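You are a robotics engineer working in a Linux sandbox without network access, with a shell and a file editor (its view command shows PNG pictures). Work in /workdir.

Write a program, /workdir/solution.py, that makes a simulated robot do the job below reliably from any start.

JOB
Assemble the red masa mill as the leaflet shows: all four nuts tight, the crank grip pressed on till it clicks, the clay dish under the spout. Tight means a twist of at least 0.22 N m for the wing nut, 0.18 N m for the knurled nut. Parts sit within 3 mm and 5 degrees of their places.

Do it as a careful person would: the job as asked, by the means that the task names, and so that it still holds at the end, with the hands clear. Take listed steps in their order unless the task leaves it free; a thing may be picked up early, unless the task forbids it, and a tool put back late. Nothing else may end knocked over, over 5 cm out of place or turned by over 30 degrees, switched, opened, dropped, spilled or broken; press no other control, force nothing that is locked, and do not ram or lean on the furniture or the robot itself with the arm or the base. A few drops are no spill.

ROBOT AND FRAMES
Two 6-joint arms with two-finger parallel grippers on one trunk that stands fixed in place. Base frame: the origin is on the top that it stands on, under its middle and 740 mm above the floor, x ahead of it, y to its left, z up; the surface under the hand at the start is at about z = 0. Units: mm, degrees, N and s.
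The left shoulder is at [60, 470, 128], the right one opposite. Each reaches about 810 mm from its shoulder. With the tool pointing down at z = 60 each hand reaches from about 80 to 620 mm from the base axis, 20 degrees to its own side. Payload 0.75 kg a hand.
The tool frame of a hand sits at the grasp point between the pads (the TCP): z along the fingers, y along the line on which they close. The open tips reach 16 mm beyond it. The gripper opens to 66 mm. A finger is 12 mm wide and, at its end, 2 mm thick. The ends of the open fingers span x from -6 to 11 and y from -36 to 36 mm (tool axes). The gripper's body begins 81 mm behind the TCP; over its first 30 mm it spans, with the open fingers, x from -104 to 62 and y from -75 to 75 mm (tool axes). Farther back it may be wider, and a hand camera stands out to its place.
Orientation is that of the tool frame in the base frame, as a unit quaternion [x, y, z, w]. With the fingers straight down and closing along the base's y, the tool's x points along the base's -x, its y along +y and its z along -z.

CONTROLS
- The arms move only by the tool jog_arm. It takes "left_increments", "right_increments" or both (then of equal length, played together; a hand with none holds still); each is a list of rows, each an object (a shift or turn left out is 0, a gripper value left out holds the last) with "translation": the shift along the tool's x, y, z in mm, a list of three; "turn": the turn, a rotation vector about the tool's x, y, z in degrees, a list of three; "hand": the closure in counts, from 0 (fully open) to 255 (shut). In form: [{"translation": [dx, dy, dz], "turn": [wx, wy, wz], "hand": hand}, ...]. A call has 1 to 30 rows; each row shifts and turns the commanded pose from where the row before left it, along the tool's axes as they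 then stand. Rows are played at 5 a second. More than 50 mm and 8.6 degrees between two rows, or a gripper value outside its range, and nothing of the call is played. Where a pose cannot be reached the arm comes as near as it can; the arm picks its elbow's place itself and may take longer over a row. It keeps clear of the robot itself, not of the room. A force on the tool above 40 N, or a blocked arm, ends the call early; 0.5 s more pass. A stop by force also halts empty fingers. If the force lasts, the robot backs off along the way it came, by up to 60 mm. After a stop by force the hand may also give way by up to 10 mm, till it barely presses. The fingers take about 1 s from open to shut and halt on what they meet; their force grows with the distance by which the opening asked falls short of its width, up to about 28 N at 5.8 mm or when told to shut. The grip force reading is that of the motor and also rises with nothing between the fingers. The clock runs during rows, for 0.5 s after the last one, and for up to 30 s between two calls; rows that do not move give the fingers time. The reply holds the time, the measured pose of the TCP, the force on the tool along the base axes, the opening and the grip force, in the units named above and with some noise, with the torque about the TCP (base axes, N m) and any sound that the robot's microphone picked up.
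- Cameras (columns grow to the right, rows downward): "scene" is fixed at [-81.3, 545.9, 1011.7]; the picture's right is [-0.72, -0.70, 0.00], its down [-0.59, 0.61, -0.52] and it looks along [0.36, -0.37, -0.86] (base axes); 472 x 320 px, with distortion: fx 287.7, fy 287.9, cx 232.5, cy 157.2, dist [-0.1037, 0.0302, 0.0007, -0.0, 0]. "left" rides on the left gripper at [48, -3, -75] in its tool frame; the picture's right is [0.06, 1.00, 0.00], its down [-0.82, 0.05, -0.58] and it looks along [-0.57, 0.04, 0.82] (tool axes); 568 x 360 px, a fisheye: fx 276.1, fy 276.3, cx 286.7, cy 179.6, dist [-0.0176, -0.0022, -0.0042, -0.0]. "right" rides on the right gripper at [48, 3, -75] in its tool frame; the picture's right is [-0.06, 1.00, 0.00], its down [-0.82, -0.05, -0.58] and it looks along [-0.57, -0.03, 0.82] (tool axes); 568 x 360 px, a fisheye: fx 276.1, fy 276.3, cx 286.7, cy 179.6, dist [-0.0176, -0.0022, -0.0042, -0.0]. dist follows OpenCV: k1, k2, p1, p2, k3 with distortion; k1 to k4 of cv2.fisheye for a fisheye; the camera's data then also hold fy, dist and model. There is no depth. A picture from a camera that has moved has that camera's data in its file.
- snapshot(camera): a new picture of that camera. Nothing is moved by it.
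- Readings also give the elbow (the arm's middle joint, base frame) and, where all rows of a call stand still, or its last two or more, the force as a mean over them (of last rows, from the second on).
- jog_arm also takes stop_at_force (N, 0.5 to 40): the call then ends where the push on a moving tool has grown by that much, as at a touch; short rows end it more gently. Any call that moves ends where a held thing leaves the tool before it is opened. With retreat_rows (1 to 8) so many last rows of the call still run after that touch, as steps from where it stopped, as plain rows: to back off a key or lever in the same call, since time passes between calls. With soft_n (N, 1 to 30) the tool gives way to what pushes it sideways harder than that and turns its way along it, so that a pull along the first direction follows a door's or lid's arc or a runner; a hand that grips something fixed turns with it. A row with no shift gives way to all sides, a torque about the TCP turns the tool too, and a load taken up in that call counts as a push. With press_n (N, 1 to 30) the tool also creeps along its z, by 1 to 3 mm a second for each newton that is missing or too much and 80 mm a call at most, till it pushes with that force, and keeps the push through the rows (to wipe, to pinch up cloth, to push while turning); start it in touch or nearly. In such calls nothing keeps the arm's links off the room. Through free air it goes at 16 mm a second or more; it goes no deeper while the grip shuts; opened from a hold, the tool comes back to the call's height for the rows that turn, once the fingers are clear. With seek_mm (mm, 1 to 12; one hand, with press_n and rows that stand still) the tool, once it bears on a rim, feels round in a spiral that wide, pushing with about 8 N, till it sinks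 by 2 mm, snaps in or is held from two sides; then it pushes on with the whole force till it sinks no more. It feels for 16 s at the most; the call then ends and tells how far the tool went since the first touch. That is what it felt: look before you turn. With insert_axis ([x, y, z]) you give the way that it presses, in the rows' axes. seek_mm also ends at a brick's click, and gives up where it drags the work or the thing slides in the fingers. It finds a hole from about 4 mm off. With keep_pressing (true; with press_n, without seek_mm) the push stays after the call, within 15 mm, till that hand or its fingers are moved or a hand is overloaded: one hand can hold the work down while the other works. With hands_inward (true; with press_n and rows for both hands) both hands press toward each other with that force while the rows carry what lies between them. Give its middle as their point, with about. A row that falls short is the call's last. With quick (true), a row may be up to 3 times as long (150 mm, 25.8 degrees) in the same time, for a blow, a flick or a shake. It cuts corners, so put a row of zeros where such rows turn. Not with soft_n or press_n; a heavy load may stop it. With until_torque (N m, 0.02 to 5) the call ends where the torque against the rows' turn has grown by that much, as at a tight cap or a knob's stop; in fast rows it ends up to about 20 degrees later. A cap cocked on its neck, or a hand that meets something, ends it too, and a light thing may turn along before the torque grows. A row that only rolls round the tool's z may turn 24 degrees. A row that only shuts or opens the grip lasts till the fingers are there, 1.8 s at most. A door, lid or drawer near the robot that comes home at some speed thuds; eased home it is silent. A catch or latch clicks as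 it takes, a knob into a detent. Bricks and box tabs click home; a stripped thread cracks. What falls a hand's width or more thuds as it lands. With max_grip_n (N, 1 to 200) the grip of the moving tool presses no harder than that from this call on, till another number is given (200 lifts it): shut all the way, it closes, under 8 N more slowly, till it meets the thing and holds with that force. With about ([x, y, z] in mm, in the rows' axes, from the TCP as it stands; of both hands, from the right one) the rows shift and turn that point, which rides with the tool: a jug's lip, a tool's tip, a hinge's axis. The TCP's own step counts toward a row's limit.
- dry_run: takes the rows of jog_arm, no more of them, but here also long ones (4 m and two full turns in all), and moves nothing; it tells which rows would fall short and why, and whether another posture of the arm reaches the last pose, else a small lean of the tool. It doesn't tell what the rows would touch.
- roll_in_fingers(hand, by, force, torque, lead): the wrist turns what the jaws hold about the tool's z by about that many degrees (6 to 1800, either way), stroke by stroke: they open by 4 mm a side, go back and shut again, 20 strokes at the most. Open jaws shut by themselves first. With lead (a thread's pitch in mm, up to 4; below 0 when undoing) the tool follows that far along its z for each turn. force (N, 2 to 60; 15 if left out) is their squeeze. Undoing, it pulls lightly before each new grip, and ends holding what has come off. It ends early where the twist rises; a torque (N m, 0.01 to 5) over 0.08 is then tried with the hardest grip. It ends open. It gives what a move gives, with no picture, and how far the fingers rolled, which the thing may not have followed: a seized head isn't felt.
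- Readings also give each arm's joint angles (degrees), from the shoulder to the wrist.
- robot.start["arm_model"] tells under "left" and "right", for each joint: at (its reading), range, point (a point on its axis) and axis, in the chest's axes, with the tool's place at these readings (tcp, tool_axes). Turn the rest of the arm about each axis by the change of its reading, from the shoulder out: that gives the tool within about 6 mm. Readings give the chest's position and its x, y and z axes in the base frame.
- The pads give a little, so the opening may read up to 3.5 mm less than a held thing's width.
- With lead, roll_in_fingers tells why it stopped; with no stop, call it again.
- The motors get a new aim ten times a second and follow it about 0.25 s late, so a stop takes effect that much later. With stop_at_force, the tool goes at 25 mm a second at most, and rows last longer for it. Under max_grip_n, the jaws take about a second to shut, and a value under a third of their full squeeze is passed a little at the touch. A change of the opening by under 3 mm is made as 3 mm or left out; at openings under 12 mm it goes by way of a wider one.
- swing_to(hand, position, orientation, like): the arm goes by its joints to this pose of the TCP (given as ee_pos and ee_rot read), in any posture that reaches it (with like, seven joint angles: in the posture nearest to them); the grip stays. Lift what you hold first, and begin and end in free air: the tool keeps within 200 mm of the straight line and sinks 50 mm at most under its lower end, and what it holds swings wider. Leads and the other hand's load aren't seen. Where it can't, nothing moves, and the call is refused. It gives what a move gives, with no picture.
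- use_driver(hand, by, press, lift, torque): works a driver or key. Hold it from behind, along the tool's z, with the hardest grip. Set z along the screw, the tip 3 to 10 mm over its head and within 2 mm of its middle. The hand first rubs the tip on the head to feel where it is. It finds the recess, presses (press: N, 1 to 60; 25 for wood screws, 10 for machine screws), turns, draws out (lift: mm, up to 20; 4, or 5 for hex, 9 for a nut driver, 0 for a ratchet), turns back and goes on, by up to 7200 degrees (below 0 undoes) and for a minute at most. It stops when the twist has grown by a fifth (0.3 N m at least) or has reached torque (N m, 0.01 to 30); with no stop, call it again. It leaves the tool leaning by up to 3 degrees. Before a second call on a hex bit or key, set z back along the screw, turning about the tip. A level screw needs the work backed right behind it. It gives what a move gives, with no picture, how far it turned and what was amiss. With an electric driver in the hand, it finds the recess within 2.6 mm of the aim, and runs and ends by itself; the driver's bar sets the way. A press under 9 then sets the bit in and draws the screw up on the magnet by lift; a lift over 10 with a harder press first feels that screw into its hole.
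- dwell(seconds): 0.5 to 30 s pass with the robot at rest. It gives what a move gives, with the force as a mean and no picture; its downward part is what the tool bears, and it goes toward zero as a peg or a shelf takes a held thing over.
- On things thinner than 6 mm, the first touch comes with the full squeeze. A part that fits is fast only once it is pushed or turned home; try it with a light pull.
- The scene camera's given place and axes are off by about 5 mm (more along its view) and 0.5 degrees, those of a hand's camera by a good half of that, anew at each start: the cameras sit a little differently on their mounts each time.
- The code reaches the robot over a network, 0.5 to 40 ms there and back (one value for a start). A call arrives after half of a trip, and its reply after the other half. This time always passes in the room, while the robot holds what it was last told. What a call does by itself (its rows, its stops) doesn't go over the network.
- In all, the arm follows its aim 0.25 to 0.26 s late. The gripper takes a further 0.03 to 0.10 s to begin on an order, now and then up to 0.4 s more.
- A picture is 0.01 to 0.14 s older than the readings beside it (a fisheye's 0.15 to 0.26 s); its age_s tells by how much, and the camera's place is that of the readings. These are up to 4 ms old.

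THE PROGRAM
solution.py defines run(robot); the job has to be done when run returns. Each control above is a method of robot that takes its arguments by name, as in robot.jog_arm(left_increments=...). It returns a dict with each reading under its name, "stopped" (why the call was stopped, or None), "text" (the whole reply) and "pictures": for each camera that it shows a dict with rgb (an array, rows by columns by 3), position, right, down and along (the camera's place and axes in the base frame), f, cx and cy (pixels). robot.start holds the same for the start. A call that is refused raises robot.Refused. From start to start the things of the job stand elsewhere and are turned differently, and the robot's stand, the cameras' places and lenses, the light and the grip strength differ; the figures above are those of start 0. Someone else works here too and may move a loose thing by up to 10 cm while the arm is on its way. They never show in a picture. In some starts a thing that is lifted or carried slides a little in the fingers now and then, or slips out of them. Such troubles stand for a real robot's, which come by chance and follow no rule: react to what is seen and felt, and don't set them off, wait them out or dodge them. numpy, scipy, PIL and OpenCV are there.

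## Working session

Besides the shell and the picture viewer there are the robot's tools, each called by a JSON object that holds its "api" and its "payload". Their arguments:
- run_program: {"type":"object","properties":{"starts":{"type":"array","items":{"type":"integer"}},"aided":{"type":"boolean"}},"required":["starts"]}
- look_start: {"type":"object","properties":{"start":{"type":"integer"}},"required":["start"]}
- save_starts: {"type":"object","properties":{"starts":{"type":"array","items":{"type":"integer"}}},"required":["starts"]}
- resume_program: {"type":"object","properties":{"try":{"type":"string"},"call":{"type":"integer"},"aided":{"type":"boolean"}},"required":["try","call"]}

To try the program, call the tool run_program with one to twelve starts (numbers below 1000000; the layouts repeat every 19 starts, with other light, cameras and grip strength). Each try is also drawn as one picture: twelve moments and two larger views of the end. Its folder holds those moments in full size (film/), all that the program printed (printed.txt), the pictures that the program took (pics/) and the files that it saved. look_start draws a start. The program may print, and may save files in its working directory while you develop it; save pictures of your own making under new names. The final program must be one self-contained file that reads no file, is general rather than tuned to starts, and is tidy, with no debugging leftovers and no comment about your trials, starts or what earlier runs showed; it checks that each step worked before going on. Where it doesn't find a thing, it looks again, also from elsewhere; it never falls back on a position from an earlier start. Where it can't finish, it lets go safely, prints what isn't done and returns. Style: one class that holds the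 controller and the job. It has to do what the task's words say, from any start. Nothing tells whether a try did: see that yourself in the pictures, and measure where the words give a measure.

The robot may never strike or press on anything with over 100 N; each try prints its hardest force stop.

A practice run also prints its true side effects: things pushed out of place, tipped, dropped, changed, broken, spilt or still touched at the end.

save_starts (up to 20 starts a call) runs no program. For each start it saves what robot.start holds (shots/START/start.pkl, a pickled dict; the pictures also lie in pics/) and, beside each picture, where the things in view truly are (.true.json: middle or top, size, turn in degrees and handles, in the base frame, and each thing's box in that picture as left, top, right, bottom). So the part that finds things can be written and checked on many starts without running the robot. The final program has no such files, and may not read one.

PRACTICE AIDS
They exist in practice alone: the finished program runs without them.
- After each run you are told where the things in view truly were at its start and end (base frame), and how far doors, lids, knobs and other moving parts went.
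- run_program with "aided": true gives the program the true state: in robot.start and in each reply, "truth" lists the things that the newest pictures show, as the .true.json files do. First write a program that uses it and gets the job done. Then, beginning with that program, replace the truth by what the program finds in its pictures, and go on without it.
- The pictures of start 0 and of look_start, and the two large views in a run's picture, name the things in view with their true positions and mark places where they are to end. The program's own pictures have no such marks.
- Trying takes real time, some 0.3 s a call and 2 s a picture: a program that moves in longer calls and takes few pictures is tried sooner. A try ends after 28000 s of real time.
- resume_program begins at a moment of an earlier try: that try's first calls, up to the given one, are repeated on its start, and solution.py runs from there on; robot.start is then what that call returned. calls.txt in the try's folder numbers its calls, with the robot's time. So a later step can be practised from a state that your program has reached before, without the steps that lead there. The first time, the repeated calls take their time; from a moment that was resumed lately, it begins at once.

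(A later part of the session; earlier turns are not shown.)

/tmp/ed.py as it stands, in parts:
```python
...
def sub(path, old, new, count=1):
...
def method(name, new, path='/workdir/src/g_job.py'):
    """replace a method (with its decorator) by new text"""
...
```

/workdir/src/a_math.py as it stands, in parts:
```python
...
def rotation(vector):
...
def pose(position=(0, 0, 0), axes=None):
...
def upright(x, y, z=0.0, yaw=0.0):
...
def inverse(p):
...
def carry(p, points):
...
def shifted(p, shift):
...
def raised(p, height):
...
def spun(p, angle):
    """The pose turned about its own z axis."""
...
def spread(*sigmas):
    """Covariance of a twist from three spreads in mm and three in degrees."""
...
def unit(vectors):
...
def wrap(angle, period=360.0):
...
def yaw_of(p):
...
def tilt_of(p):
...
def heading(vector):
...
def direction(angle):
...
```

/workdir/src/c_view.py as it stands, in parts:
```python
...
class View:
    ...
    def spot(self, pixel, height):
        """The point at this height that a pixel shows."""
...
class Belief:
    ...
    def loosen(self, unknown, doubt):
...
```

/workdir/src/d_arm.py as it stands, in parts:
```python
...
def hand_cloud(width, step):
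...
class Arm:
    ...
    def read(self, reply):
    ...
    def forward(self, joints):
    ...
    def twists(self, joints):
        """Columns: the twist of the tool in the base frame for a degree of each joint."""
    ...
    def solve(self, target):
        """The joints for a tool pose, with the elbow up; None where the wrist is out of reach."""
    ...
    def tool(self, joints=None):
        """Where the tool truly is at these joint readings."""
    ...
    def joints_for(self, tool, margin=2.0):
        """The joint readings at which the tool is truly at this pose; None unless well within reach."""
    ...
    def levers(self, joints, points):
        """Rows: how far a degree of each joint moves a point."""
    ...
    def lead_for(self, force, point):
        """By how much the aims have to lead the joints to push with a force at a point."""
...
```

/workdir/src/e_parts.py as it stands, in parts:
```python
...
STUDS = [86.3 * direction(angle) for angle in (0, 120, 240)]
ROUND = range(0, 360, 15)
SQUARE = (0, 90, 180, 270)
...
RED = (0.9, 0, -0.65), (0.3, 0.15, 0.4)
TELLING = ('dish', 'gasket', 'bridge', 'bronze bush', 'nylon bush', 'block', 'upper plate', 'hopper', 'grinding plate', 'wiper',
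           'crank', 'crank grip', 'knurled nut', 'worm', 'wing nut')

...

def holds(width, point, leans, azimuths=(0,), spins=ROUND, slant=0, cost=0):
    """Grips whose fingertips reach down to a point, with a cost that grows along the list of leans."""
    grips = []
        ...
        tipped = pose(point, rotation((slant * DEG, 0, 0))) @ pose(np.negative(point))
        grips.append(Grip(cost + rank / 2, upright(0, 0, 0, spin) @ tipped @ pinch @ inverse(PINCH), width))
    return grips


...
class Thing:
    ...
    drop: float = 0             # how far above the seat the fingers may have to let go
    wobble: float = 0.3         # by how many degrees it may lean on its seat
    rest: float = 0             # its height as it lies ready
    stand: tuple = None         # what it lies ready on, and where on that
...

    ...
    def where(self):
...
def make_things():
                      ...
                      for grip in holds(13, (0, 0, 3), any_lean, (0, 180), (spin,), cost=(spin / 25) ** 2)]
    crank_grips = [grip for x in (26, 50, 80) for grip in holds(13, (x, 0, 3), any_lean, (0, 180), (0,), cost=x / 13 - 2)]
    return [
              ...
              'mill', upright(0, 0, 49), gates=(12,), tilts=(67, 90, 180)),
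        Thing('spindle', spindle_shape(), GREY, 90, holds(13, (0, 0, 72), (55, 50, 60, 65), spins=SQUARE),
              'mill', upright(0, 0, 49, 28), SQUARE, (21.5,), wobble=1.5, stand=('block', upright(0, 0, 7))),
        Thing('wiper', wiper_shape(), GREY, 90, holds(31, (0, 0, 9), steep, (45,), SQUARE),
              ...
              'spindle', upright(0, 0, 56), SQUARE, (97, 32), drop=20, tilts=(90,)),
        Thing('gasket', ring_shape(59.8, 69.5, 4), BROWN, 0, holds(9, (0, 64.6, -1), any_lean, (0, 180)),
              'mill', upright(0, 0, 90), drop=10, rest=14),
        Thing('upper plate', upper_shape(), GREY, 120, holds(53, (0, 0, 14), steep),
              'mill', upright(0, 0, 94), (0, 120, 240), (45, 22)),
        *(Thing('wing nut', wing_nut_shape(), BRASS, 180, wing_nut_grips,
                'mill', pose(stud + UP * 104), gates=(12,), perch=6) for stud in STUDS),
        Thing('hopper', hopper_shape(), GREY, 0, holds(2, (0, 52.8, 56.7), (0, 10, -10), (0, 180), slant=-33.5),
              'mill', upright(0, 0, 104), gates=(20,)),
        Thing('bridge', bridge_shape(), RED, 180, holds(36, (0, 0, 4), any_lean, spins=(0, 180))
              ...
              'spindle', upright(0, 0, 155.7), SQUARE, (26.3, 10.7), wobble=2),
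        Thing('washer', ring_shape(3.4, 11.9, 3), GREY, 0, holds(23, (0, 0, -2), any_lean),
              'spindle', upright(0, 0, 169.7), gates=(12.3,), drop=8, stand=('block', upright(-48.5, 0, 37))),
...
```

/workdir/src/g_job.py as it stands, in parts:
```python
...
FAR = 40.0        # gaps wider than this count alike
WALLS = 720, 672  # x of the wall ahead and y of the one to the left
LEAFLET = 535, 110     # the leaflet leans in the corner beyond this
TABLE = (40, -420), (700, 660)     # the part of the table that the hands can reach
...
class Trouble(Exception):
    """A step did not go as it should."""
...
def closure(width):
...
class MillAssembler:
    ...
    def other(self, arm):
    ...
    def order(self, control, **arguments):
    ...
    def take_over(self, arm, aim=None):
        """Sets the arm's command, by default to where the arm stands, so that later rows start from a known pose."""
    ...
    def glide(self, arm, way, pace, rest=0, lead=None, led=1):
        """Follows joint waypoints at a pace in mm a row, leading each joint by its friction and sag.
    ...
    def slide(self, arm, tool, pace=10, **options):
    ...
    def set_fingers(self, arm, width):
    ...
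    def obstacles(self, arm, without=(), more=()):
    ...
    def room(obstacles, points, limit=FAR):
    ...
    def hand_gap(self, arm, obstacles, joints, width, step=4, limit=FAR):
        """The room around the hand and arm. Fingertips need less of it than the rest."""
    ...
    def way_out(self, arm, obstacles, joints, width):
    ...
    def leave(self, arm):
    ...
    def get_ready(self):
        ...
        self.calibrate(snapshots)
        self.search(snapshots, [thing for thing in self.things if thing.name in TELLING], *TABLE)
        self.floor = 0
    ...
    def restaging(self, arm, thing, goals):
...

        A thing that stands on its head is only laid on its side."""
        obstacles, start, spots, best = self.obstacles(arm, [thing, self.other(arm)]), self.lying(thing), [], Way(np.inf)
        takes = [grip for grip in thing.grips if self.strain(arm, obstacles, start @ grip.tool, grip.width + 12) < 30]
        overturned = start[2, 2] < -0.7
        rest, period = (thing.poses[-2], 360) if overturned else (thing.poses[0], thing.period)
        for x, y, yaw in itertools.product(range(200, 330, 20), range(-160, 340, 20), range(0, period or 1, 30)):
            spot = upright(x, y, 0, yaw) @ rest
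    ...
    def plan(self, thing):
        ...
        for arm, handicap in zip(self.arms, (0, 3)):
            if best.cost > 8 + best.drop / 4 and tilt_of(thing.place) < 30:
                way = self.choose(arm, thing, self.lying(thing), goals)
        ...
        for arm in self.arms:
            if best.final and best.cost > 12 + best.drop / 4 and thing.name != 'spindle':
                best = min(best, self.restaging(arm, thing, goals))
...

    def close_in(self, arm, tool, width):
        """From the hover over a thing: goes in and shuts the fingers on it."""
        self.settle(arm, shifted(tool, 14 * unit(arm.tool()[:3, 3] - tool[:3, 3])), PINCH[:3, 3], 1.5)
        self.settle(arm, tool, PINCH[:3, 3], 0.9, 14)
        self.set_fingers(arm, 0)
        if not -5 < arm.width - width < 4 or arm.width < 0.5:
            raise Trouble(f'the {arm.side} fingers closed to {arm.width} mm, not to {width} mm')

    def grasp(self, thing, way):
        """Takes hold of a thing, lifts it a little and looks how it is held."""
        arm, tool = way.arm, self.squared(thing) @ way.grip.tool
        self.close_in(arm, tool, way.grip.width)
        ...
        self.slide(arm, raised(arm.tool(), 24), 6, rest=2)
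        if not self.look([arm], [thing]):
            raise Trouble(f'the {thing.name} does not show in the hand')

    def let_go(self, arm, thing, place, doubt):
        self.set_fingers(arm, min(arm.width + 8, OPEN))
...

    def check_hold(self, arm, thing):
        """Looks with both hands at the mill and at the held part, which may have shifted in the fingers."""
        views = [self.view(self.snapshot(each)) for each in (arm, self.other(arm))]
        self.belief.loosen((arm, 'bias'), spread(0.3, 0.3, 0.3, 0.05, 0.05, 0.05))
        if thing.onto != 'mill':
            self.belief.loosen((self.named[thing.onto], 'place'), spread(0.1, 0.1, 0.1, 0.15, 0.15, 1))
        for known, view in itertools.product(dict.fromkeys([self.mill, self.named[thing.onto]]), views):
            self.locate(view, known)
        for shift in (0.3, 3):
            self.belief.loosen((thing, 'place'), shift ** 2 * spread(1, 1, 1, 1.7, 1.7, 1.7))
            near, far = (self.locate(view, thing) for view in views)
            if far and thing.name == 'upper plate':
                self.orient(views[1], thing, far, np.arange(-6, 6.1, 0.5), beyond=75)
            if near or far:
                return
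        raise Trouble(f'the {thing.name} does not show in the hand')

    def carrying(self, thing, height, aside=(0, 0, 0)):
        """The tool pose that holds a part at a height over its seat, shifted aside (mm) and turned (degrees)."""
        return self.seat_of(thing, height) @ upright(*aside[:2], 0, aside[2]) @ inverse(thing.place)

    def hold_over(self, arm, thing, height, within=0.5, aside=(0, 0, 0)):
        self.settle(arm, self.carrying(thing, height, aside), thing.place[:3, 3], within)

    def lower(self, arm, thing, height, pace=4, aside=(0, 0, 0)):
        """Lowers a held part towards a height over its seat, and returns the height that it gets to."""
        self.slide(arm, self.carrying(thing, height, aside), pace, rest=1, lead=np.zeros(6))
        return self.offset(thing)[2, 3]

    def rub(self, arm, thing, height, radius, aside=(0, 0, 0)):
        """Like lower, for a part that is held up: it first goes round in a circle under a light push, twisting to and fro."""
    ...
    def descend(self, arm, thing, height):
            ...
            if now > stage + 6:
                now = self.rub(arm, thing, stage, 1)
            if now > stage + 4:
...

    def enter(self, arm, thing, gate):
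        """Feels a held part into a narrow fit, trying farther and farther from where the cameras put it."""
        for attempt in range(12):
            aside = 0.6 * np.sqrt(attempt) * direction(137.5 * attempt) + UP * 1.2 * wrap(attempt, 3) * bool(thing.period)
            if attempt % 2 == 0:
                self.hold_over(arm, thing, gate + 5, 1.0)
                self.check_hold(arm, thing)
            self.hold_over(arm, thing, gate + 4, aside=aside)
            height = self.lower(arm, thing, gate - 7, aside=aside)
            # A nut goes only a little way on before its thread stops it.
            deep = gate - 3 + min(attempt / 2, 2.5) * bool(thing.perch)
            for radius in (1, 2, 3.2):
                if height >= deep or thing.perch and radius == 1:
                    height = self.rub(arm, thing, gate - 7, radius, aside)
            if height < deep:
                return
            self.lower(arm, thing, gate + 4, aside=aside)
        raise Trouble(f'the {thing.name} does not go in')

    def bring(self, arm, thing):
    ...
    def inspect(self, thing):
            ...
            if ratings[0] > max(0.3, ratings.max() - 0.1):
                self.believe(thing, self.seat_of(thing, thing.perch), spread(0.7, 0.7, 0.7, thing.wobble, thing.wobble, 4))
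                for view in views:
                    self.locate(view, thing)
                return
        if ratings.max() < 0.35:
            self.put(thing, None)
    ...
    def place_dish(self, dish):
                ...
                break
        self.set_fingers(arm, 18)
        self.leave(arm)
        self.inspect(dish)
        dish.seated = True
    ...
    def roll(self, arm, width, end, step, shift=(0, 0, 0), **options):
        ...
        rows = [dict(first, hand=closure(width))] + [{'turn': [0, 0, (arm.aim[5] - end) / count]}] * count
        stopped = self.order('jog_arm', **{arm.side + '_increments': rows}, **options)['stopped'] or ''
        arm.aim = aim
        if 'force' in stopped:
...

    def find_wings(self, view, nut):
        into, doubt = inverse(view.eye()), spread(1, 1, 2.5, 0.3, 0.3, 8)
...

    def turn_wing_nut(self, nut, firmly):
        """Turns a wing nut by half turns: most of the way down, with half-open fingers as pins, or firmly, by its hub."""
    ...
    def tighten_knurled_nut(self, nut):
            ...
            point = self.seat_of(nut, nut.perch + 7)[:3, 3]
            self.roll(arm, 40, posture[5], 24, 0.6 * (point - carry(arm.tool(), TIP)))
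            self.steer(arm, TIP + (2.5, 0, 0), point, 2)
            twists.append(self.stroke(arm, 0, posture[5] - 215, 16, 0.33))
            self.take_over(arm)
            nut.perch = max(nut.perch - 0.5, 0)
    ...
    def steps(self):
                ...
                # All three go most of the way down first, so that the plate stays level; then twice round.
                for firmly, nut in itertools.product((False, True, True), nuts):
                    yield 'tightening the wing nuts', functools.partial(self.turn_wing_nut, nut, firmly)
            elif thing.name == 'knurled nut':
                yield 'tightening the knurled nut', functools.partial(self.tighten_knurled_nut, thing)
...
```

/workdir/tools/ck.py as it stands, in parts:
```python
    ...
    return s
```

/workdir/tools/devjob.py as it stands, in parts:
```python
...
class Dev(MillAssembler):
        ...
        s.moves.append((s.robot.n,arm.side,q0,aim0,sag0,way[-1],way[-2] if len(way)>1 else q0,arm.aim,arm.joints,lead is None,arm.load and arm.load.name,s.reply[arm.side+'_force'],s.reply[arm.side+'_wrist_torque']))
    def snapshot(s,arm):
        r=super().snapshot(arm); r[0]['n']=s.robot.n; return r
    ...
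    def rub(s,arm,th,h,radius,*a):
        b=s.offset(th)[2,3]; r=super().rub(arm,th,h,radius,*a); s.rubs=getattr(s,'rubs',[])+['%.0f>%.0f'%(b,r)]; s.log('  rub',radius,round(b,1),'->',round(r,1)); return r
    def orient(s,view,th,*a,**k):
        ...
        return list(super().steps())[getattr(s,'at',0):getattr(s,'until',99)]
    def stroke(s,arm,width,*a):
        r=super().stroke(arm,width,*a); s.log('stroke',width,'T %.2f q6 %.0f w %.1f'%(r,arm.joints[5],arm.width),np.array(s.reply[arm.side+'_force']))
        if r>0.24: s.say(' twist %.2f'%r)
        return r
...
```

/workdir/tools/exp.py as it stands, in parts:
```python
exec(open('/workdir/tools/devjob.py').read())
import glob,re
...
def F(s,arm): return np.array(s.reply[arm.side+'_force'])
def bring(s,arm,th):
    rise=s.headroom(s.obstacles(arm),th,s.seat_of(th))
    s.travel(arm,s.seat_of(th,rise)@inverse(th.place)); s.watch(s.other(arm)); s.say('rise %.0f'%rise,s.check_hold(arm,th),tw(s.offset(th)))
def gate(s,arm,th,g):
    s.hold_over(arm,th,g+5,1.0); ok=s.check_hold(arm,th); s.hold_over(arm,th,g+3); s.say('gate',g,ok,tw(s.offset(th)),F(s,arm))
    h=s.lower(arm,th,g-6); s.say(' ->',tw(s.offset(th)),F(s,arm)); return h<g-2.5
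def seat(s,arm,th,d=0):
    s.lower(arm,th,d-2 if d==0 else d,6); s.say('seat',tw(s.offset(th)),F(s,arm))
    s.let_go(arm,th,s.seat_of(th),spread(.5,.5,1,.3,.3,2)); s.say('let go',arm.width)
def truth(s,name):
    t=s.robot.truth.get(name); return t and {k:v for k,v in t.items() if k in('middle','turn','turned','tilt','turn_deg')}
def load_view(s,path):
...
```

```bash
cd /workdir; cat > /tmp/e1.py <<'E'
exec(open('/workdir/tools/ed.py').read())
P='/workdir/src/e_parts.py'
# ---- parts
sub(P,"""TELLING = ('dish', 'gasket', 'bridge', 'bronze bush', 'nylon bush', 'block', 'upper plate', 'hopper', 'grinding plate', 'wiper',
           'crank', 'crank grip', 'knurled nut', 'worm', 'wing nut')""",
"""TELLING = ('dish', 'gasket', 'bridge', 'bronze bush', 'nylon bush', 'block', 'upper plate', 'hopper', 'grinding plate', 'wiper',
           'crank', 'crank grip', 'knurled nut', 'worm', 'wing nut', 'spindle', 'washer')""")
sub(P,'''def holds(width, point, leans, azimuths=(0,), spins=ROUND, slant=0, cost=0):
    """Grips whose fingertips reach down to a point, with a cost that grows along the list of leans."""''',
'''def holds(width, point, leans, azimuths=(0,), spins=ROUND, slant=0, cost=0, short=0):
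    """Grips whose fingertips reach down to a point, or stop short of it, with a cost that grows along the list of leans."""''')
sub(P,"@ tipped @ pinch @ inverse(PINCH), width))","@ tipped @ pinch @ inverse(raised(PINCH, short)), width))")
sub(P,"    wobble: float = 0.3         # by how many degrees it may lean on its seat\n","    wobble: float = 0           # by how many degrees it may lean on its seat\n")
sub(P,'''    crank_grips = [''','''    wing_tip_grips = holds(32, (0, 0, 7.6), (45, -45), (90, 270), (0,), cost=9, short=3)
    spindle_grips = (holds(13, (0, 0, 72), (55, 50, 60, 65), spins=SQUARE)
                     + holds(13, (0, 0, 72), (55, 60, 65, 90), spins=SQUARE, cost=4, short=2.5))
    crank_grips = [''')
sub(P,"""GREY, 90, holds(13, (0, 0, 72), (55, 50, 60, 65), spins=SQUARE),
              'mill', upright(0, 0, 49, 28), SQUARE, (21.5,), wobble=1.5, stand=('block', upright(0, 0, 7))),""",
"""GREY, 90, spindle_grips,
              'mill', upright(0, 0, 49, 28), SQUARE, (21.5,), wobble=1.5, stand=('block', upright(0, 0, 7)), tilts=(90,)),""")
sub(P,"""holds(9, (0, 64.6, -1), any_lean, (0, 180)),
""","""holds(9, (0, 64.6, -1), any_lean, (0, 180))
              + holds(9, (0, 64.6, 2.2), (0, 10, -10), (0, 180), cost=8),
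""")
sub(P,"""BRASS, 180, wing_nut_grips,
                'mill', pose(stud + UP * 104), gates=(12,), perch=6) for stud in STUDS),""","""BRASS, 180, wing_nut_grips + wing_tip_grips,
                'mill', pose(stud + UP * 104), gates=(11.7,), perch=6, tilts=(90,)) for stud in STUDS),""")
sub(P,"'mill', upright(0, 0, 104), gates=(20,)),","'mill', upright(0, 0, 104), gates=(20,), tilts=(64.8,)),")
sub(P,"holds(23, (0, 0, -2), any_lean),","holds(23, (0, 0, -2), any_lean) + holds(23, (0, 0, 2.2), (0, 10, -10), cost=8),")
# ---- job
sub(G,"self.search(snapshots, [thing for thing in self.things if thing.name in TELLING], *TABLE)","self.search(snapshots, [thing for thing in self.things[1:] if not thing.stand], *TABLE)")
sub(G,'''        A thing that stands on its head is only laid on its side."""''','''        A thing that stands on its head, or cannot stand, is only laid on its side."""''')
sub(G,"""        overturned = start[2, 2] < -0.7
        rest, period = (thing.poses[-2], 360) if overturned else (thing.poses[0], thing.period)
""","""        rest, period = thing.poses[0], thing.period
        if start[2, 2] < -0.7 or thing.name == 'spindle':
            rest, period = min(thing.poses, key=lambda rest: abs(rest[2, 2])), 360
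""")
sub(G,"if best.cost > 8 + best.drop / 4 and tilt_of(thing.place) < 30:","if best.cost > 8 + best.drop / 4 and (tilt_of(thing.place) < 30 or thing.name == 'spindle'):")
sub(G,"if best.final and best.cost > 12 + best.drop / 4 and thing.name != 'spindle':","if best.final and best.cost > (60 if thing.name == 'spindle' else 12) + best.drop / 4:")
method('close_in','''
    def close_in(self, arm, tool, width):
        """From the hover over a thing: goes in and shuts the fingers on it; on a flat one, with the tips on the table."""
        self.settle(arm, shifted(tool, 14 * unit(arm.tool()[:3, 3] - tool[:3, 3])), PINCH[:3, 3], 1.5)
        self.settle(arm, tool, PINCH[:3, 3], 0.9, 14)
        if carry(tool, FINGER)[:, 2].min() < 3.5:
            self.slide(arm, raised(tool, -4.5), 3, rest=1, lead=np.zeros(6))
        self.set_fingers(arm, 0)
        if not -5 < arm.width - width < 4 or arm.width < 0.5:
            raise Trouble(f'the {arm.side} fingers closed to {arm.width} mm, not to {width} mm')
''')
sub(G,"""        if not self.look([arm], [thing]):
            raise Trouble(f'the {thing.name} does not show in the hand')

    def let_go""","""        if not self.locate(self.view(self.snapshot(arm)), thing, FAINT):
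            raise Trouble(f'the {thing.name} does not show in the hand')

    def let_go""")
sub(G,"WALLS = 720","FAINT = 0.23      # the share of its edges that has to show of a part that is known to be there\nWALLS = 720")
method('check_hold','''
    def check_hold(self, arm, thing):
        """Looks with both hands at the mill and at the held part, which may have shifted in the fingers."""
        views = [self.view(self.snapshot(each)) for each in (arm, self.other(arm))]
        crank = self.named['crank']
        base = crank if crank.seated and thing.onto != 'mill' else self.named[thing.onto]
        self.belief.loosen((arm, 'bias'), spread(0.3, 0.3, 0.3, 0.05, 0.05, 0.05))
        if base is not self.mill:
            self.belief.loosen((base, 'place'), spread(0.6, 0.6, 0.2, 0.4, 0.4, 1) if base is crank else spread(0.1, 0.1, 0.1, 0.15, 0.15, 1))
        for known, view in itertools.product(dict.fromkeys([self.mill, base]), views):
            self.locate(view, known)
        if base is crank:
            self.align_spindle()
        for shift, least in ((0.3, 0.33), (2.5, FAINT)):
            self.belief.loosen((thing, 'place'), shift ** 2 * spread(1, 1, 1, 1.7, 1.7, 1.7))
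            near, far = (self.locate(view, thing, least) for view in views)
            if far and thing.name == 'upper plate':
                self.orient(views[1], thing, far, np.arange(-6, 6.1, 0.5), beyond=75)
            if near:
                return
        if not far:
            raise Trouble(f'the {thing.name} does not show in the hand')

    def align_spindle(self):
        """The spindle has play in its bushes; it runs from the lower one through the hub of the crank."""
        spindle = self.named['spindle']
        seat = self.seat_of(spindle)
        axis = unit(carry(self.named['crank'].place, (0, 0, 7)) - seat[:3, 3])
        spindle.place = pose(seat[:3, 3], rotation(np.cross(seat[:3, 2], axis)) @ seat[:3, :3])
''')
method('rub','''
    def rub(self, arm, thing, height, radius, aside, trim):
        """Like lower, for a part that is held up: it first goes round in a circle under a light push, twisting to and fro.

        The trim gathers by how much the soft arm has to be led for the part to stay in touch and around the spot."""
        held = self.offset(thing)[2, 3]
        circle = [radius * direction(36 * i) + 1.8 * (-1) ** i * UP for i in range(11)] + [0]
        tools = [self.carrying(thing, max(height, held - 5) + trim[2], aside + trim * (1, 1, 0) + each) for each in circle]
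        way = [arm.joints_for(tool, 0) for tool in tools]
        if all(joints is not None for joints in way):
            self.glide(arm, way, 7, 1, arm.lead_for(-3 * UP, thing.where()[:3, 3]), (1, 0, 1, 1, 1, 1))
            off = self.offset(thing)[:3, 3] - (*aside[:2], held)
            trim[:] = np.clip(trim - (0.4 * off[0], 0.4 * off[1], max(off[2] - 0.3, 0)), (-2, -2, -6), 2)
        return self.lower(arm, thing, height, aside=aside)
''')
sub(G,"now = self.rub(arm, thing, stage, 1)","now = self.rub(arm, thing, stage, 1, np.zeros(3), np.zeros(3))")
method('enter','''
    def enter(self, arm, thing, gate):
        """Feels a held part into a narrow fit, trying farther and farther from where the cameras put it."""
        trim = np.zeros(3)
        for attempt in range(12):
            aside = 0.7 * np.sqrt(attempt) * direction(137.5 * attempt) + UP * 1.2 * wrap(attempt, 3) * bool(thing.period)
            if attempt % 2 == 0:
                self.hold_over(arm, thing, gate + 5, 1.0)
                self.check_hold(arm, thing)
            self.hold_over(arm, thing, gate + 4, aside=aside)
            height = self.lower(arm, thing, gate - 7, aside=aside)
            for radius in (1, -2, 2, -3.2):
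                if height > gate - 3 - (radius == 1):
                    height = self.rub(arm, thing, gate - 7, radius, aside, trim)
            if height <= gate - 3:
                return
            self.lower(arm, thing, gate + 4, aside=aside)
        raise Trouble(f'the {thing.name} does not go in')
''')
sub(G,"""                self.believe(thing, self.seat_of(thing, thing.perch), spread(0.7, 0.7, 0.7, thing.wobble, thing.wobble, 4))
                for view in views:
                    self.locate(view, thing)
                return
""","""                if thing.wobble:
                    self.belief.loosen((thing, 'place'), spread(0.5, 0.5, 0, thing.wobble, thing.wobble, 3.5))
                    for view in views:
                        self.locate(view, thing)
                return
""")
sub(G,"""        self.set_fingers(arm, 18)
        self.leave(arm)
        self.inspect(dish)""","""        self.set_fingers(arm, 18)
        self.leave(arm)
        self.inspect(dish)""")
method('roll','''
    def roll(self, arm, end, width=None, shift=(0, 0, 0), **options):
        """Turns the wrist to an angle; True if the torque stopped it.

        With a width the fingers are set to it first. Without one they grip the work and turn about their own middle."""
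        pivot, step = (PINCH, 8.4) if width is None else (np.eye(4), 24)
        first = arm.aim + np.r_[np.linalg.solve(arm.levers(arm.joints, arm.tool()[:3, 3])[:3].T, shift), 0, 0, 0]
        count = int(abs(end - first[5]) // step) + 1
        rows = [] if width is None else [{'hand': closure(width)}] + self.rows(arm, [first])
        rows += [{'turn': [0, 0, (first[5] - end) / count]}] * count
        stopped = self.order('jog_arm', **{arm.side + '_increments': rows}, about=pivot[:3, 3].tolist(), **options)['stopped']
        if stopped and 'torque' not in stopped:
            self.take_over(arm)
            raise Trouble(f'the {arm.side} hand met something as it turned')
        arm.aim = arm.solve(spun(arm.forward(first) @ pivot, first[5] - (arm.joints[5] if stopped else end)) @ inverse(pivot))
        if stopped:
            self.take_over(arm, arm.aim)
        return bool(stopped)
''')
method('stroke','''
    def stroke(self, arm, end, torque, width=None):
        """Turns clockwise to an angle of the wrist and returns the highest twist; ends early at a torque or a slip."""
        careful, peak = 0, 0
        for _ in range(40):
            if careful:
                self.roll(arm, max(arm.aim[5] - 4, end), width)
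                careful -= self.twist(arm) < torque / 2
            elif self.roll(arm, end, width, until_torque=0.7 * torque):
                careful = 5
            peak = max(peak, self.twist(arm))
            if peak >= torque or self.twist(arm) < peak - 0.15 or arm.aim[5] < end + 3:
                break
        return peak
''')
method('find_wings','''
    def aim_at(self, arm, nut):
        """Looks where a nut is before the fingers, and how its wings are turned if it has any."""
        self.belief.loosen((arm, 'bias'), spread(0.4, 0.4, 0.3, 0.05, 0.05, 0.05))
        view = self.view(self.snapshot(arm))
        self.locate(view, self.mill)
        if nut.period:
            into, doubt = inverse(view.eye()), spread(1.2, 1.2, 2.5, 0.3, 0.3, 8)
            fits = [view.fit(nut.shape, into @ spun(nut.place, turn), doubt, self.hiders(view, nut), 2) for turn in range(0, 180, 15)]
            best = max(filter(None, fits), key=lambda fit: fit.support, default=None)
            if best and best.support > 0.3:
                self.believe(nut, upright(*nut.place[:3, 3], yaw_of(view.eye() @ best.place)), spread(0.4, 0.4, 2, 0.3, 0.3, 5))
                self.locate(view, nut)
''')
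sub(G,"""        self.belief.loosen((arm, 'bias'), spread(0.3, 0.3, 0.3, 0.05, 0.05, 0.05))
        view = self.view(self.snapshot(arm))
        self.locate(view, self.mill)
        if nut.period:
            self.find_wings(view, nut)
        self.settle(arm, tool, TIP, 0.8, 10)""","""        self.aim_at(arm, nut)
        self.settle(arm, tool, TIP, 0.8, 10)""")
method('turn_wing_nut','''
    def wind_back(self, arm, nut, posture, point):
        """Opens the fingers and turns them back till they are beside a nut's wings again."""
        wings = heading(inverse(arm.tool(posture))[:3, :3] @ nut.place[:3, 0])
        self.roll(arm, posture[5] - max(wrap(wings - 80, 180) + 80, 0), 42, 0.6 * (point - carry(arm.tool(), TIP)))

    def follow(self, arm, nut, slack):
        """After a stroke a wing nut is half a turn lower, and trails the fingers by their slack and the wrist's give."""
        nut.perch = max(nut.perch - 0.5, 0)
        wings = heading(arm.tool()[:3, :3] @ direction(-slack - 40 * self.twist(arm)))
        nut.place = upright(*self.seat_of(nut, nut.perch)[:3, 3], wings)

    def run_down(self, nut):
        """Turns a wing nut most of the way down by half turns, with the half-open fingers as two pins."""
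        arm, point = self.left, self.seat_of(nut, 11)[:3, 3]
        self.park(self.right)
        posture = self.straddle(arm, nut, point)
        while nut.perch > 0.5:
            self.wind_back(arm, nut, posture, point)
            twist = self.stroke(arm, posture[5] - 215, 0.25, 18)
            self.follow(arm, nut, 35)
            if twist >= 0.25:
                self.take_over(arm)
                break
        self.set_fingers(arm, 42)
        self.leave(arm)

    def tighten_wing_nut(self, nut, give):
        """Turns a wing nut by its hub till it stands a firm twist, having given way by no more than an angle."""
        arm, point = self.left, self.seat_of(nut, 11)[:3, 3]
        posture = self.straddle(arm, nut, point)
        for _ in range(14):
            self.wind_back(arm, nut, posture, point)
            self.set_fingers(arm, 22)
            self.steer(arm, PINCH[:3, 3], point - 4 * UP, 0.8)
            self.set_fingers(arm, 0)
            first, tight = arm.joints[5], False
            if 11 < arm.width < 16:
                twist = self.stroke(arm, posture[5] - 215, 0.5)
                tight = twist > 0.45 and first - arm.joints[5] < give and 11 < arm.width < 17
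                self.follow(arm, nut, 5)
            self.take_over(arm)
            self.set_fingers(arm, 42)
            if tight:
                return self.leave(arm)
            self.steer(arm, TIP, point, 1.5)
            self.aim_at(arm, nut)
        raise Trouble('a wing nut does not get tight')
''')
sub(G,"""            self.roll(arm, 40, posture[5], 24, 0.6 * (point - carry(arm.tool(), TIP)))
            self.steer(arm, TIP + (2.5, 0, 0), point, 2)
            twists.append(self.stroke(arm, 0, posture[5] - 215, 16, 0.33))
""","""            self.roll(arm, posture[5], 40, 0.6 * (point - carry(arm.tool(), TIP)))
            self.steer(arm, PINCH[:3, 3], point, 1.5)
            self.set_fingers(arm, 0)
            twists.append(self.stroke(arm, posture[5] - 215, 0.33))
""")
sub(G,"""                for firmly, nut in itertools.product((False, True, True), nuts):
                    yield 'tightening the wing nuts', functools.partial(self.turn_wing_nut, nut, firmly)
""","""                for nut in nuts:
                    yield 'running the wing nuts down', functools.partial(self.run_down, nut)
                for give, nut in itertools.product((360, 55), nuts):
                    yield 'tightening the wing nuts', functools.partial(self.tighten_wing_nut, nut, give)
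""")
D='/workdir/tools/devjob.py'
sub(D,"""    def stroke(s,arm,width,*a):
        r=super().stroke(arm,width,*a); s.log('stroke',width,'T %.2f q6 %.0f w %.1f'%(r,arm.joints[5],arm.width),np.array(s.reply[arm.side+'_force']))
        if r>0.24: s.say(' twist %.2f'%r)""","""    def stroke(s,arm,end,torque,width=None):
        q=arm.joints[5]; r=super().stroke(arm,end,torque,width); s.log('stroke',width or 0,'T %.2f by %.0f q6 %.0f w %.1f'%(r,q-arm.joints[5],arm.joints[5],arm.width),np.array(s.reply[arm.side+'_force']))
        if r>0.24: s.say(' twist %.2f by %.0f w %.1f'%(r,q-arm.joints[5],arm.width))""")
sub(D,"s.log('  rub',radius,round(b,1),'->',round(r,1))","s.log('  rub',radius,round(b,1),'->',round(r,1),'trim',a[-1].round(1))")
E
python3 /tmp/e1.py; grep -n "'force' in\|stopped'" src/g_job.py; grep -h "stopped in" runs/058_start17/log.txt | sed -e 's/.*hand)://' | cut -c1-80 | sort | uniq -c
```

```text
106:            if reply['stopped'] or 'out of reach' in reply['text']:
108:                raise Trouble(f"the {arm.side} arm stopped: {reply['stopped'] or 'out of reach'}")
953:        stopped = self.order('jog_arm', **{arm.side + '_increments': rows}, about=pivot[:3, 3].tolist(), **options)['stopped']
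      1  the force on the tool passed its limit at 45 N (the readings are from after the
     15  the held thing left the tool; the commanded pose is now the measured one
     20  the torque grew by the amount asked; the commanded pose is now the measured one
```

```bash
cd /workdir/runs; for s in 11 12 13 15 16 17 18 20; do echo $s $(grep -E "held thing left|# ck" 058_start$s/log.txt | awk '/# ck/{if(n)printf " %d before ck%s;",n,$5; n=0; next}{n++}'); done; grep -B1 -A3 "held thing left" 058_start17/log.txt | cut -c1-130 | head -30
```

```text
11 1 before ck13; 1 before ck16;
12 4 before ck13; 8 before ck14;
13 8 before ck13; 2 before ck14;
15 2 before ck04; 2 before ck13; 2 before ck14;
16
17 7 before ck13; 7 before ck14; 1 before ck16;
18 2 before ck13;
20 8 before ck13; 9 before ck14;
[453 783s] stroke 18 T 0.00 q6 -164 w 18.6 [2.  0.8 2. ]
[455 788s] jog_arm stopped in row 5 (left hand): the held thing left the tool; the commanded pose is now the measured one {"left j
[456 788s] swing_to None {} 
[457 791s] stroke 18 T 0.02 q6 -164 w 18.0 [2.1 0.4 1.8]
[459 795s] jog_arm stopped in row 4 (left hand): the held thing left the tool; the commanded pose is now the measured one {"left j
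[460 796s] swing_to None {} 
[461 799s] stroke 18 T 0.05 q6 -164 w 18.3 [-0.2  2.7  1.2]
[463 803s] jog_arm stopped in row 1 (left hand): the held thing left the tool; the commanded pose is now the measured one {"left j
[464 804s] swing_to None {} 
[465 807s] stroke 18 T 0.05 q6 -164 w 17.1 [1.7 2.8 0.9]
[467 814s] jog_arm stopped in row 10 (left hand): the held thing left the tool; the commanded pose is now the measured one {"left 
[468 814s] swing_to None {} 
[468 814s] stroke 18 T 0.00 q6 -164 w 17.7 [0.7 1.6 0.3]
[470 820s] jog_arm stopped in row 7 (left hand): the held thing left the tool; the commanded pose is now the measured one {"left j
[471 821s] swing_to None {} 
[472 823s] jog_arm stopped in row 5 (left hand): the held thing left the tool; the commanded pose is now the measured one {"left j
[473 823s] swing_to None {} 
[474 824s] stroke 18 T 0.05 q6 -164 w 18.0 [1.  2.7 1.3]
[476 832s] jog_arm stopped in row 10 (left hand): the held thing left the tool; the commanded pose is now the measured one {"left 
[477 832s] swing_to None {} 
[478 834s] stroke 18 T 0.17 q6 -163 w 17.7 [15.7 -3.   6.6]
[480 836s] jog_arm stopped in row 2 (left hand): the torque grew by the amount asked; the commanded pose is now the measured one {
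--
[496 870s] stroke 18 T 0.00 q6 -165 w 19.2 [ 0.  -0.5 -1.4]
[498 876s] jog_arm stopped in row 10 (left hand): the held thing left the tool; the commanded pose is now the measured one {"left 
[499 876s] swing_to None {} 
[499 876s] stroke 18 T 0.00 q6 -165 w 17.7 [ 0.  -0.3 -0.8]
[501 882s] jog_arm stopped in row 10 (left hand): the held thing left the tool; the commanded pose is now the measured one {"left 
[502 883s] swing_to None {} 
[503 884s] stroke 18 T 0.03 q6 -165 w 18.0 [0.6 0.6 0.1]
```

```bash
cd /workdir; cat > /tmp/e2.py <<'E'
exec(open('/workdir/tools/ed.py').read())
sub(G,"""**options)['stopped']
        if stopped and 'torque' not in stopped:""","""**options)['stopped'] or ''
        if 'force' in stopped:""")
sub(G,"        return bool(stopped)\n","        return 'torque' in stopped\n")
D='/workdir/tools/devjob.py'
sub(D,"    def snapshot(s,arm):","""    def bring(s,arm,th):
        if th.name in getattr(s,'drops',[]): s.drops.remove(th.name); s.dropping=int(np.random.default_rng(s.robot.n).integers(8,27))
        super().bring(arm,th)
    def play(s,arm,aims,*a,**k):
        n=getattr(s,'dropping',0)
        if not n: return super().play(arm,aims,*a,**k)
        s.dropping=0; rows=s.rows(arm,aims); n=min(n,len(rows)-6); rows=rows[:n+2]; rows[n]['hand']=closure(arm.width+12); th=arm.load
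        s.order('jog_arm',**{arm.side+'_increments':rows}); s.take_over(arm); s.say(' DROP',th.name,'row',n,'at',th.where()[:3,3].round()); s.set_fingers(arm,0)
        s.robot.snapshot(camera='scene'); s.say('  lies',[(t['centre'],t['tilt']) for t in s.robot.last if th.name.split()[-1] in t['name'] and th.name.split()[0] in t['name'] and np.linalg.norm(th.where()[:2,3]-t['centre'][:2])<150])
        raise Trouble('dropped')
    def snapshot(s,arm):""")
E
python3 /tmp/e2.py; cat > tools/x_drop.py <<'E'
exec(open('/workdir/tools/exp.py').read())
class Exp(Dev):
    def seat_of(s,thing,height=0):
        base=s.named[thing.onto]
        return (base.place if base is s.mill or base.seated else s.seat_of(base))@thing.seat@upright(0,0,height,thing.turn)
    def trial(s,th):
        arm=s.fetch(th)
        if th.name in s.drops: s.bring(arm,th)
        s.say(' GOT',th.name,'w',arm.width,tw(th.way.grip.tool@th.place),s.true(th)); s.set_down(arm,th,th.way.start)
    def steps(s):
        s.named['crank'].turn=-90
        yield 'ready',s.get_ready
        for n in list(s.drops): yield n,functools.partial(s.trial,s.named[n])
    def run(s):
        for title,step in s.steps():
            ok=s.persist(step); s.say('RESULT',title,ok)
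            if not ok:
                s.at-=1; s.persist(lambda:s.recover(giving_up=True))
LISTS=[['wing nut','hopper','bronze bush','spindle'],['washer','worm','gasket','wing nut'],['nylon bush','crank grip','spindle','knurled nut'],
       ['hopper','gasket','washer','crank'],['bronze bush','wing nut','crank grip','bridge']]
@quiet
def run(robot,box):
    s=box['s']=Exp(robot); s.drops=list(LISTS[start_no()%5]); s.run()
E
echo "exec(open('/workdir/tools/x_drop.py').read(),globals())" > solution.py; cat tools/p1.py | head -30; cat tools/dev.py | head -12
```

```text
exec(open('/workdir/tools/p2.py').read())
only=os.environ.get('ONLY')
for n in map(int,sys.argv[1:]):
    s=found(n); s.mill.place=raised(s.mill.place,0); print('start',n)
    for th in s.things[2:]:
        out=[]; t=time.time(); p0=th.place[:2,3].round()
        for k in range(3):
            if only and th.name not in only.split(','):
                if th.name=='crank': th.turn=-90-yaw_of(s.named['spindle'].place)
                break
            try: w=s.plan(th)
            except Trouble as e: out.append('NONE'); break
            out.append('%s %.1f [%s -> %s] drop %d'%(w.arm.side[0],w.cost,describe(s.lying(th)@w.grip.tool),describe(w.goal@w.grip.tool),w.drop)+('' if w.final else ' stage %s'%w.goal[:2,3]))
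            th.stand=None; th.rest=0; th.place=w.goal
            if w.final: break
        if out: print('  %-14s'%th.name,p0,' | '.join(out),'%.0fs'%(time.time()-t),flush=True)
        th.place=s.seat_of(th); th.seated=True
import glob as _g, pickle, json, sys, time
for _f in sorted(_g.glob('/workdir/src/*.py')): exec(compile(open(_f).read(),_f,'exec'))
sys.path.insert(0,'/workdir/tools')
from base import readlog
np.set_printoptions(precision=2,suppress=True,linewidth=220)
def draw(v,items,box,size=600,gain=1.4):
    x,y,h=box; k=size/(2*h); M=np.array([[k,0,-(x-h)*k],[0,k,-(y-h)*k]])
    src=v.rgb
    im=cv2.warpAffine(np.ascontiguousarray(src[:,:,::-1]).astype(np.uint8),M,(size,size),flags=cv2.INTER_CUBIC); im=(255*(im/255.)**(1/gain)).astype(np.uint8)
    for uv,col in items:
        for p in (uv-[x-h,y-h])*k:
            if np.isfinite(p).all() and abs(p).max()<1e4: cv2.circle(im,(int(round(p[0])),int(round(p[1]))),1,col,-1)
```

```bash
cd /workdir; cat > tools/p3.py <<'E'
exec(open('/workdir/tools/ck.py').read())
CASES={'spindle':('02',3,1),'gasket':('06',7,0),'wing nut':('08',9,1),'hopper':('20',12,1),'washer':('24',16,0),'worm':('05',6,1),'bronze bush':('01',2,1),'crank grip':('27',18,1),'knurled nut':('25',17,1),'nylon bush':('22',14,1)}
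for name in sys.argv[1].split(','):
    k,i,p=CASES[name]; rng=np.random.default_rng(1)
    for trial in range(int(sys.argv[2])):
        s=ck('058_start%d'%(13,16,17,18)[trial%4],k); th=s.things[i]; assert th.name==name,th.name
        th.stand=None; th.rest=0; ob=s.obstacles(s.left,[th,s.right])
        while 1:
            th.place=upright(rng.uniform(200,520),rng.uniform(-250,420),0,rng.uniform(0,360))@th.poses[p]
            if s.room(ob,carry(th.place,th.coarse)).min()>8: break
        out=[]; t=time.time(); p0=th.place[:2,3].round(); y=heading(th.place[:3,2])
        for _ in range(4):
            try: w=MillAssembler.plan(s,th)
            except Trouble as e: out.append('NONE'); break
            out.append('%s%s %.0f [%s>%s]'%('' if w.thing is th else 'CLEAR '+w.thing.name+' ',w.arm.side[0],w.cost,describe(s.lying(w.thing)@w.grip.tool),describe(w.goal@w.grip.tool))+('' if w.final else ' stage %s'%w.goal[:2,3].round()))
            w.thing.place=w.goal
            if w.final: break
        print(name,p0,'%.0f'%y,' | '.join(out),'%.0fs'%(time.time()-t),flush=True)
E
(python3 tools/p3.py spindle,gasket,washer 8 > /tmp/a.txt 2>&1 & python3 tools/p3.py "wing nut,hopper,worm" 8 > /tmp/b.txt 2>&1; wait); cat /tmp/a.txt /tmp/b.txt
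```

```text
Still running in the background as job /tmp/bash_jobs.1000/755212a4f46d (pid 14009).
```

```bash
cat /tmp/a.txt /tmp/b.txt
```

```text
spindle [290.  75.] -97 r 12 [-35@83>55@28] 0s
spindle [ 288. -245.] 142 NONE 0s
spindle [208. 201.] -119 CLEAR wiper l 8 [20@-6>20@-45] stage [240.  80.] | CLEAR wiper l 8 [20@-45>20@-45] stage [240.  80.] | CLEAR wiper l 8 [20@-45>20@-45] stage [240.  80.] | CLEAR wiper l 8 [20@-45>20@-45] stage [240.  80.] 3s
spindle [234. 174.] 47 l 7 [-35@-133>55@28] 0s
spindle [ 235. -114.] 12 CLEAR worm l 8 [30@-49>30@-60] stage [260. -20.] | CLEAR crank grip l 7 [30@-45>30@-105] stage [220.  40.] | r 10 [-30@-168>60@28] 8s
spindle [509.  19.] 16 CLEAR bridge r 6 [10@93>10@150] stage [260. -20.] | NONE 1s
spindle [469.  11.] -99 r 19 [-25@81>65@28] 0s
spindle [264. 412.] -177 CLEAR grinding plate l 4 [-40@105>-40@90] stage [240. 280.] | NONE 3s
gasket [209. 255.] 0 NONE 79s
gasket [213. 104.] 0 CLEAR knurled nut l 6 [10@30>10@-30] stage [280.   0.] | CLEAR wing nut l 10 [30@-150>30@-105] stage [220. 100.] | NONE 341s
gasket [220. 180.] 0 NONE 94s
wing nut [364. 387.] -38 l 20 [-45@142>45@-90] stage [240. 120.] | l 2 [10@0>10@-45] 7s
wing nut [209. 255.] 104 NONE 0s
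wing nut [306. 278.] 19 l 21 [-45@-161>45@-90] stage [220. 100.] | l 2 [10@0>10@-45] 5s
wing nut [ 345. -160.] 55 CLEAR wing nut l 13 [-35@-13>-35@90] stage [240.  60.] | NONE 4s
wing nut [265. -74.] -180 CLEAR wing nut l 11 [20@-120>20@-45] stage [260.  20.] | NONE 3s
wing nut [290.  75.] -97 CLEAR knurled nut l 6 [10@30>10@-30] stage [260.   0.] | NONE 4s
wing nut [508. 236.] 105 l 21 [45@-75>-45@-90] stage [220. 100.] | l 2 [10@0>10@-45] 4s
wing nut [ 289. -142.] -101 r 27 [45@79>-45@-60] stage [ 300. -160.] | l 9 [40@-105>40@-75] 14s
hopper [364. 387.] -38 l 4 [-38@169>33@-105] stage [220. -40.] | l 1 [33@-105>34@-60] 2s
hopper [209. 255.] 104 l 7 [69@-112>33@-105] stage [200. -20.] | l 1 [33@-105>34@-59] 3s
hopper [306. 278.] 19 l 4 [-45@-127>33@-120] stage [200. -20.] | l 1 [33@-120>34@-60] 2s
hopper [265. -74.] -180 CLEAR knurled nut l 7 [0@60>0@-135] stage [260.  20.] | NONE 2s
hopper [213. 104.] 75 l 6 [31@-105>33@-90] stage [220. -40.] | l 1 [33@-105>34@-60] 2s
hopper [220. 180.] -143 NONE 0s
hopper [247. 299.] 156 NONE 0s
hopper [430. 310.] 11 l 5 [-45@-135>33@-105] stage [200. -40.] | l 1 [33@-105>34@-60] 2s
worm [209. 255.] 104 NONE 0s
worm [306. 278.] 19 l 11 [45@-161>-45@-90] stage [200. 120.] | l 2 [-45@-120>-45@-2] 5s
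worm [508. 236.] 105 l 11 [45@-75>-45@-90] stage [220.  80.] | l 4 [-45@-90>-45@25] 3s
worm [ 289. -142.] -101 r 9 [47@94>-45@-105] stage [ 260. -140.] | l 3 [-40@-105>-40@13] 3s
worm [ 365. -172.] 134 CLEAR crank grip l 7 [30@-45>30@-105] stage [220.  40.] | l 9 [50@-46>-40@-90] stage [ 260. -140.] | l 2 [-40@-105>-40@13] 7s
worm [213. 104.] 75 l 11 [45@-105>-45@-90] stage [200. 120.] | l 2 [-45@-120>-45@-2] 5s
worm [220. 180.] -143 NONE 0s
worm [247. 299.] 156 NONE 0s
```

```bash
cd /workdir; kill -- -$(cat /tmp/bash_jobs.1000/755212a4f46d/pid); cat > /tmp/d.py <<'E'
exec(open('/workdir/tools/ck.py').read())
s=ck('058_start13','06'); th=s.things[7]; th.rest=0; th.place=upright(209,255,0,0)
ob=s.obstacles(s.left,[th,s.right]); print(s.floor,fmt(s.lying(th)),th.poses)
for g in th.grips[480:486]+th.grips[528:530]:
    t=s.lying(th)@g.tool; j=s.left.joints_for(t,4)
    print(g.cost,carry(t,FINGER)[:,2].min().round(2),carry(t,hand_cloud(21,3))[:,2].min().round(2),j is not None and s.hand_gap(s.left,ob,j,21,3,12),s.strain(s.left,ob,t,21), j is not None and s.way_out(s.left,ob,j,21) is not None)
E
python3 /tmp/d.py
```

```text
0 [209. 255.   0.] yaw 0.0 tilt 0.0 [array([[ 1.,  0.,  0., -0.],
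       [ 0.,  1.,  0., -0.],
       [ 0.,  0.,  1., -0.],
       [ 0.,  0.,  0.,  1.]])]
8.0 2.2 2.2 8.2000212760423 2.095637753053353 True
8.0 2.2 2.2 False inf False
8.0 2.2 2.2 False inf False
8.0 2.2 2.2 False inf False
8.0 2.2 2.2 False inf False
8.0 2.2 2.2 False inf False
8.5 2.2 2.2 False inf False
8.5 2.2 2.2 False inf False
```

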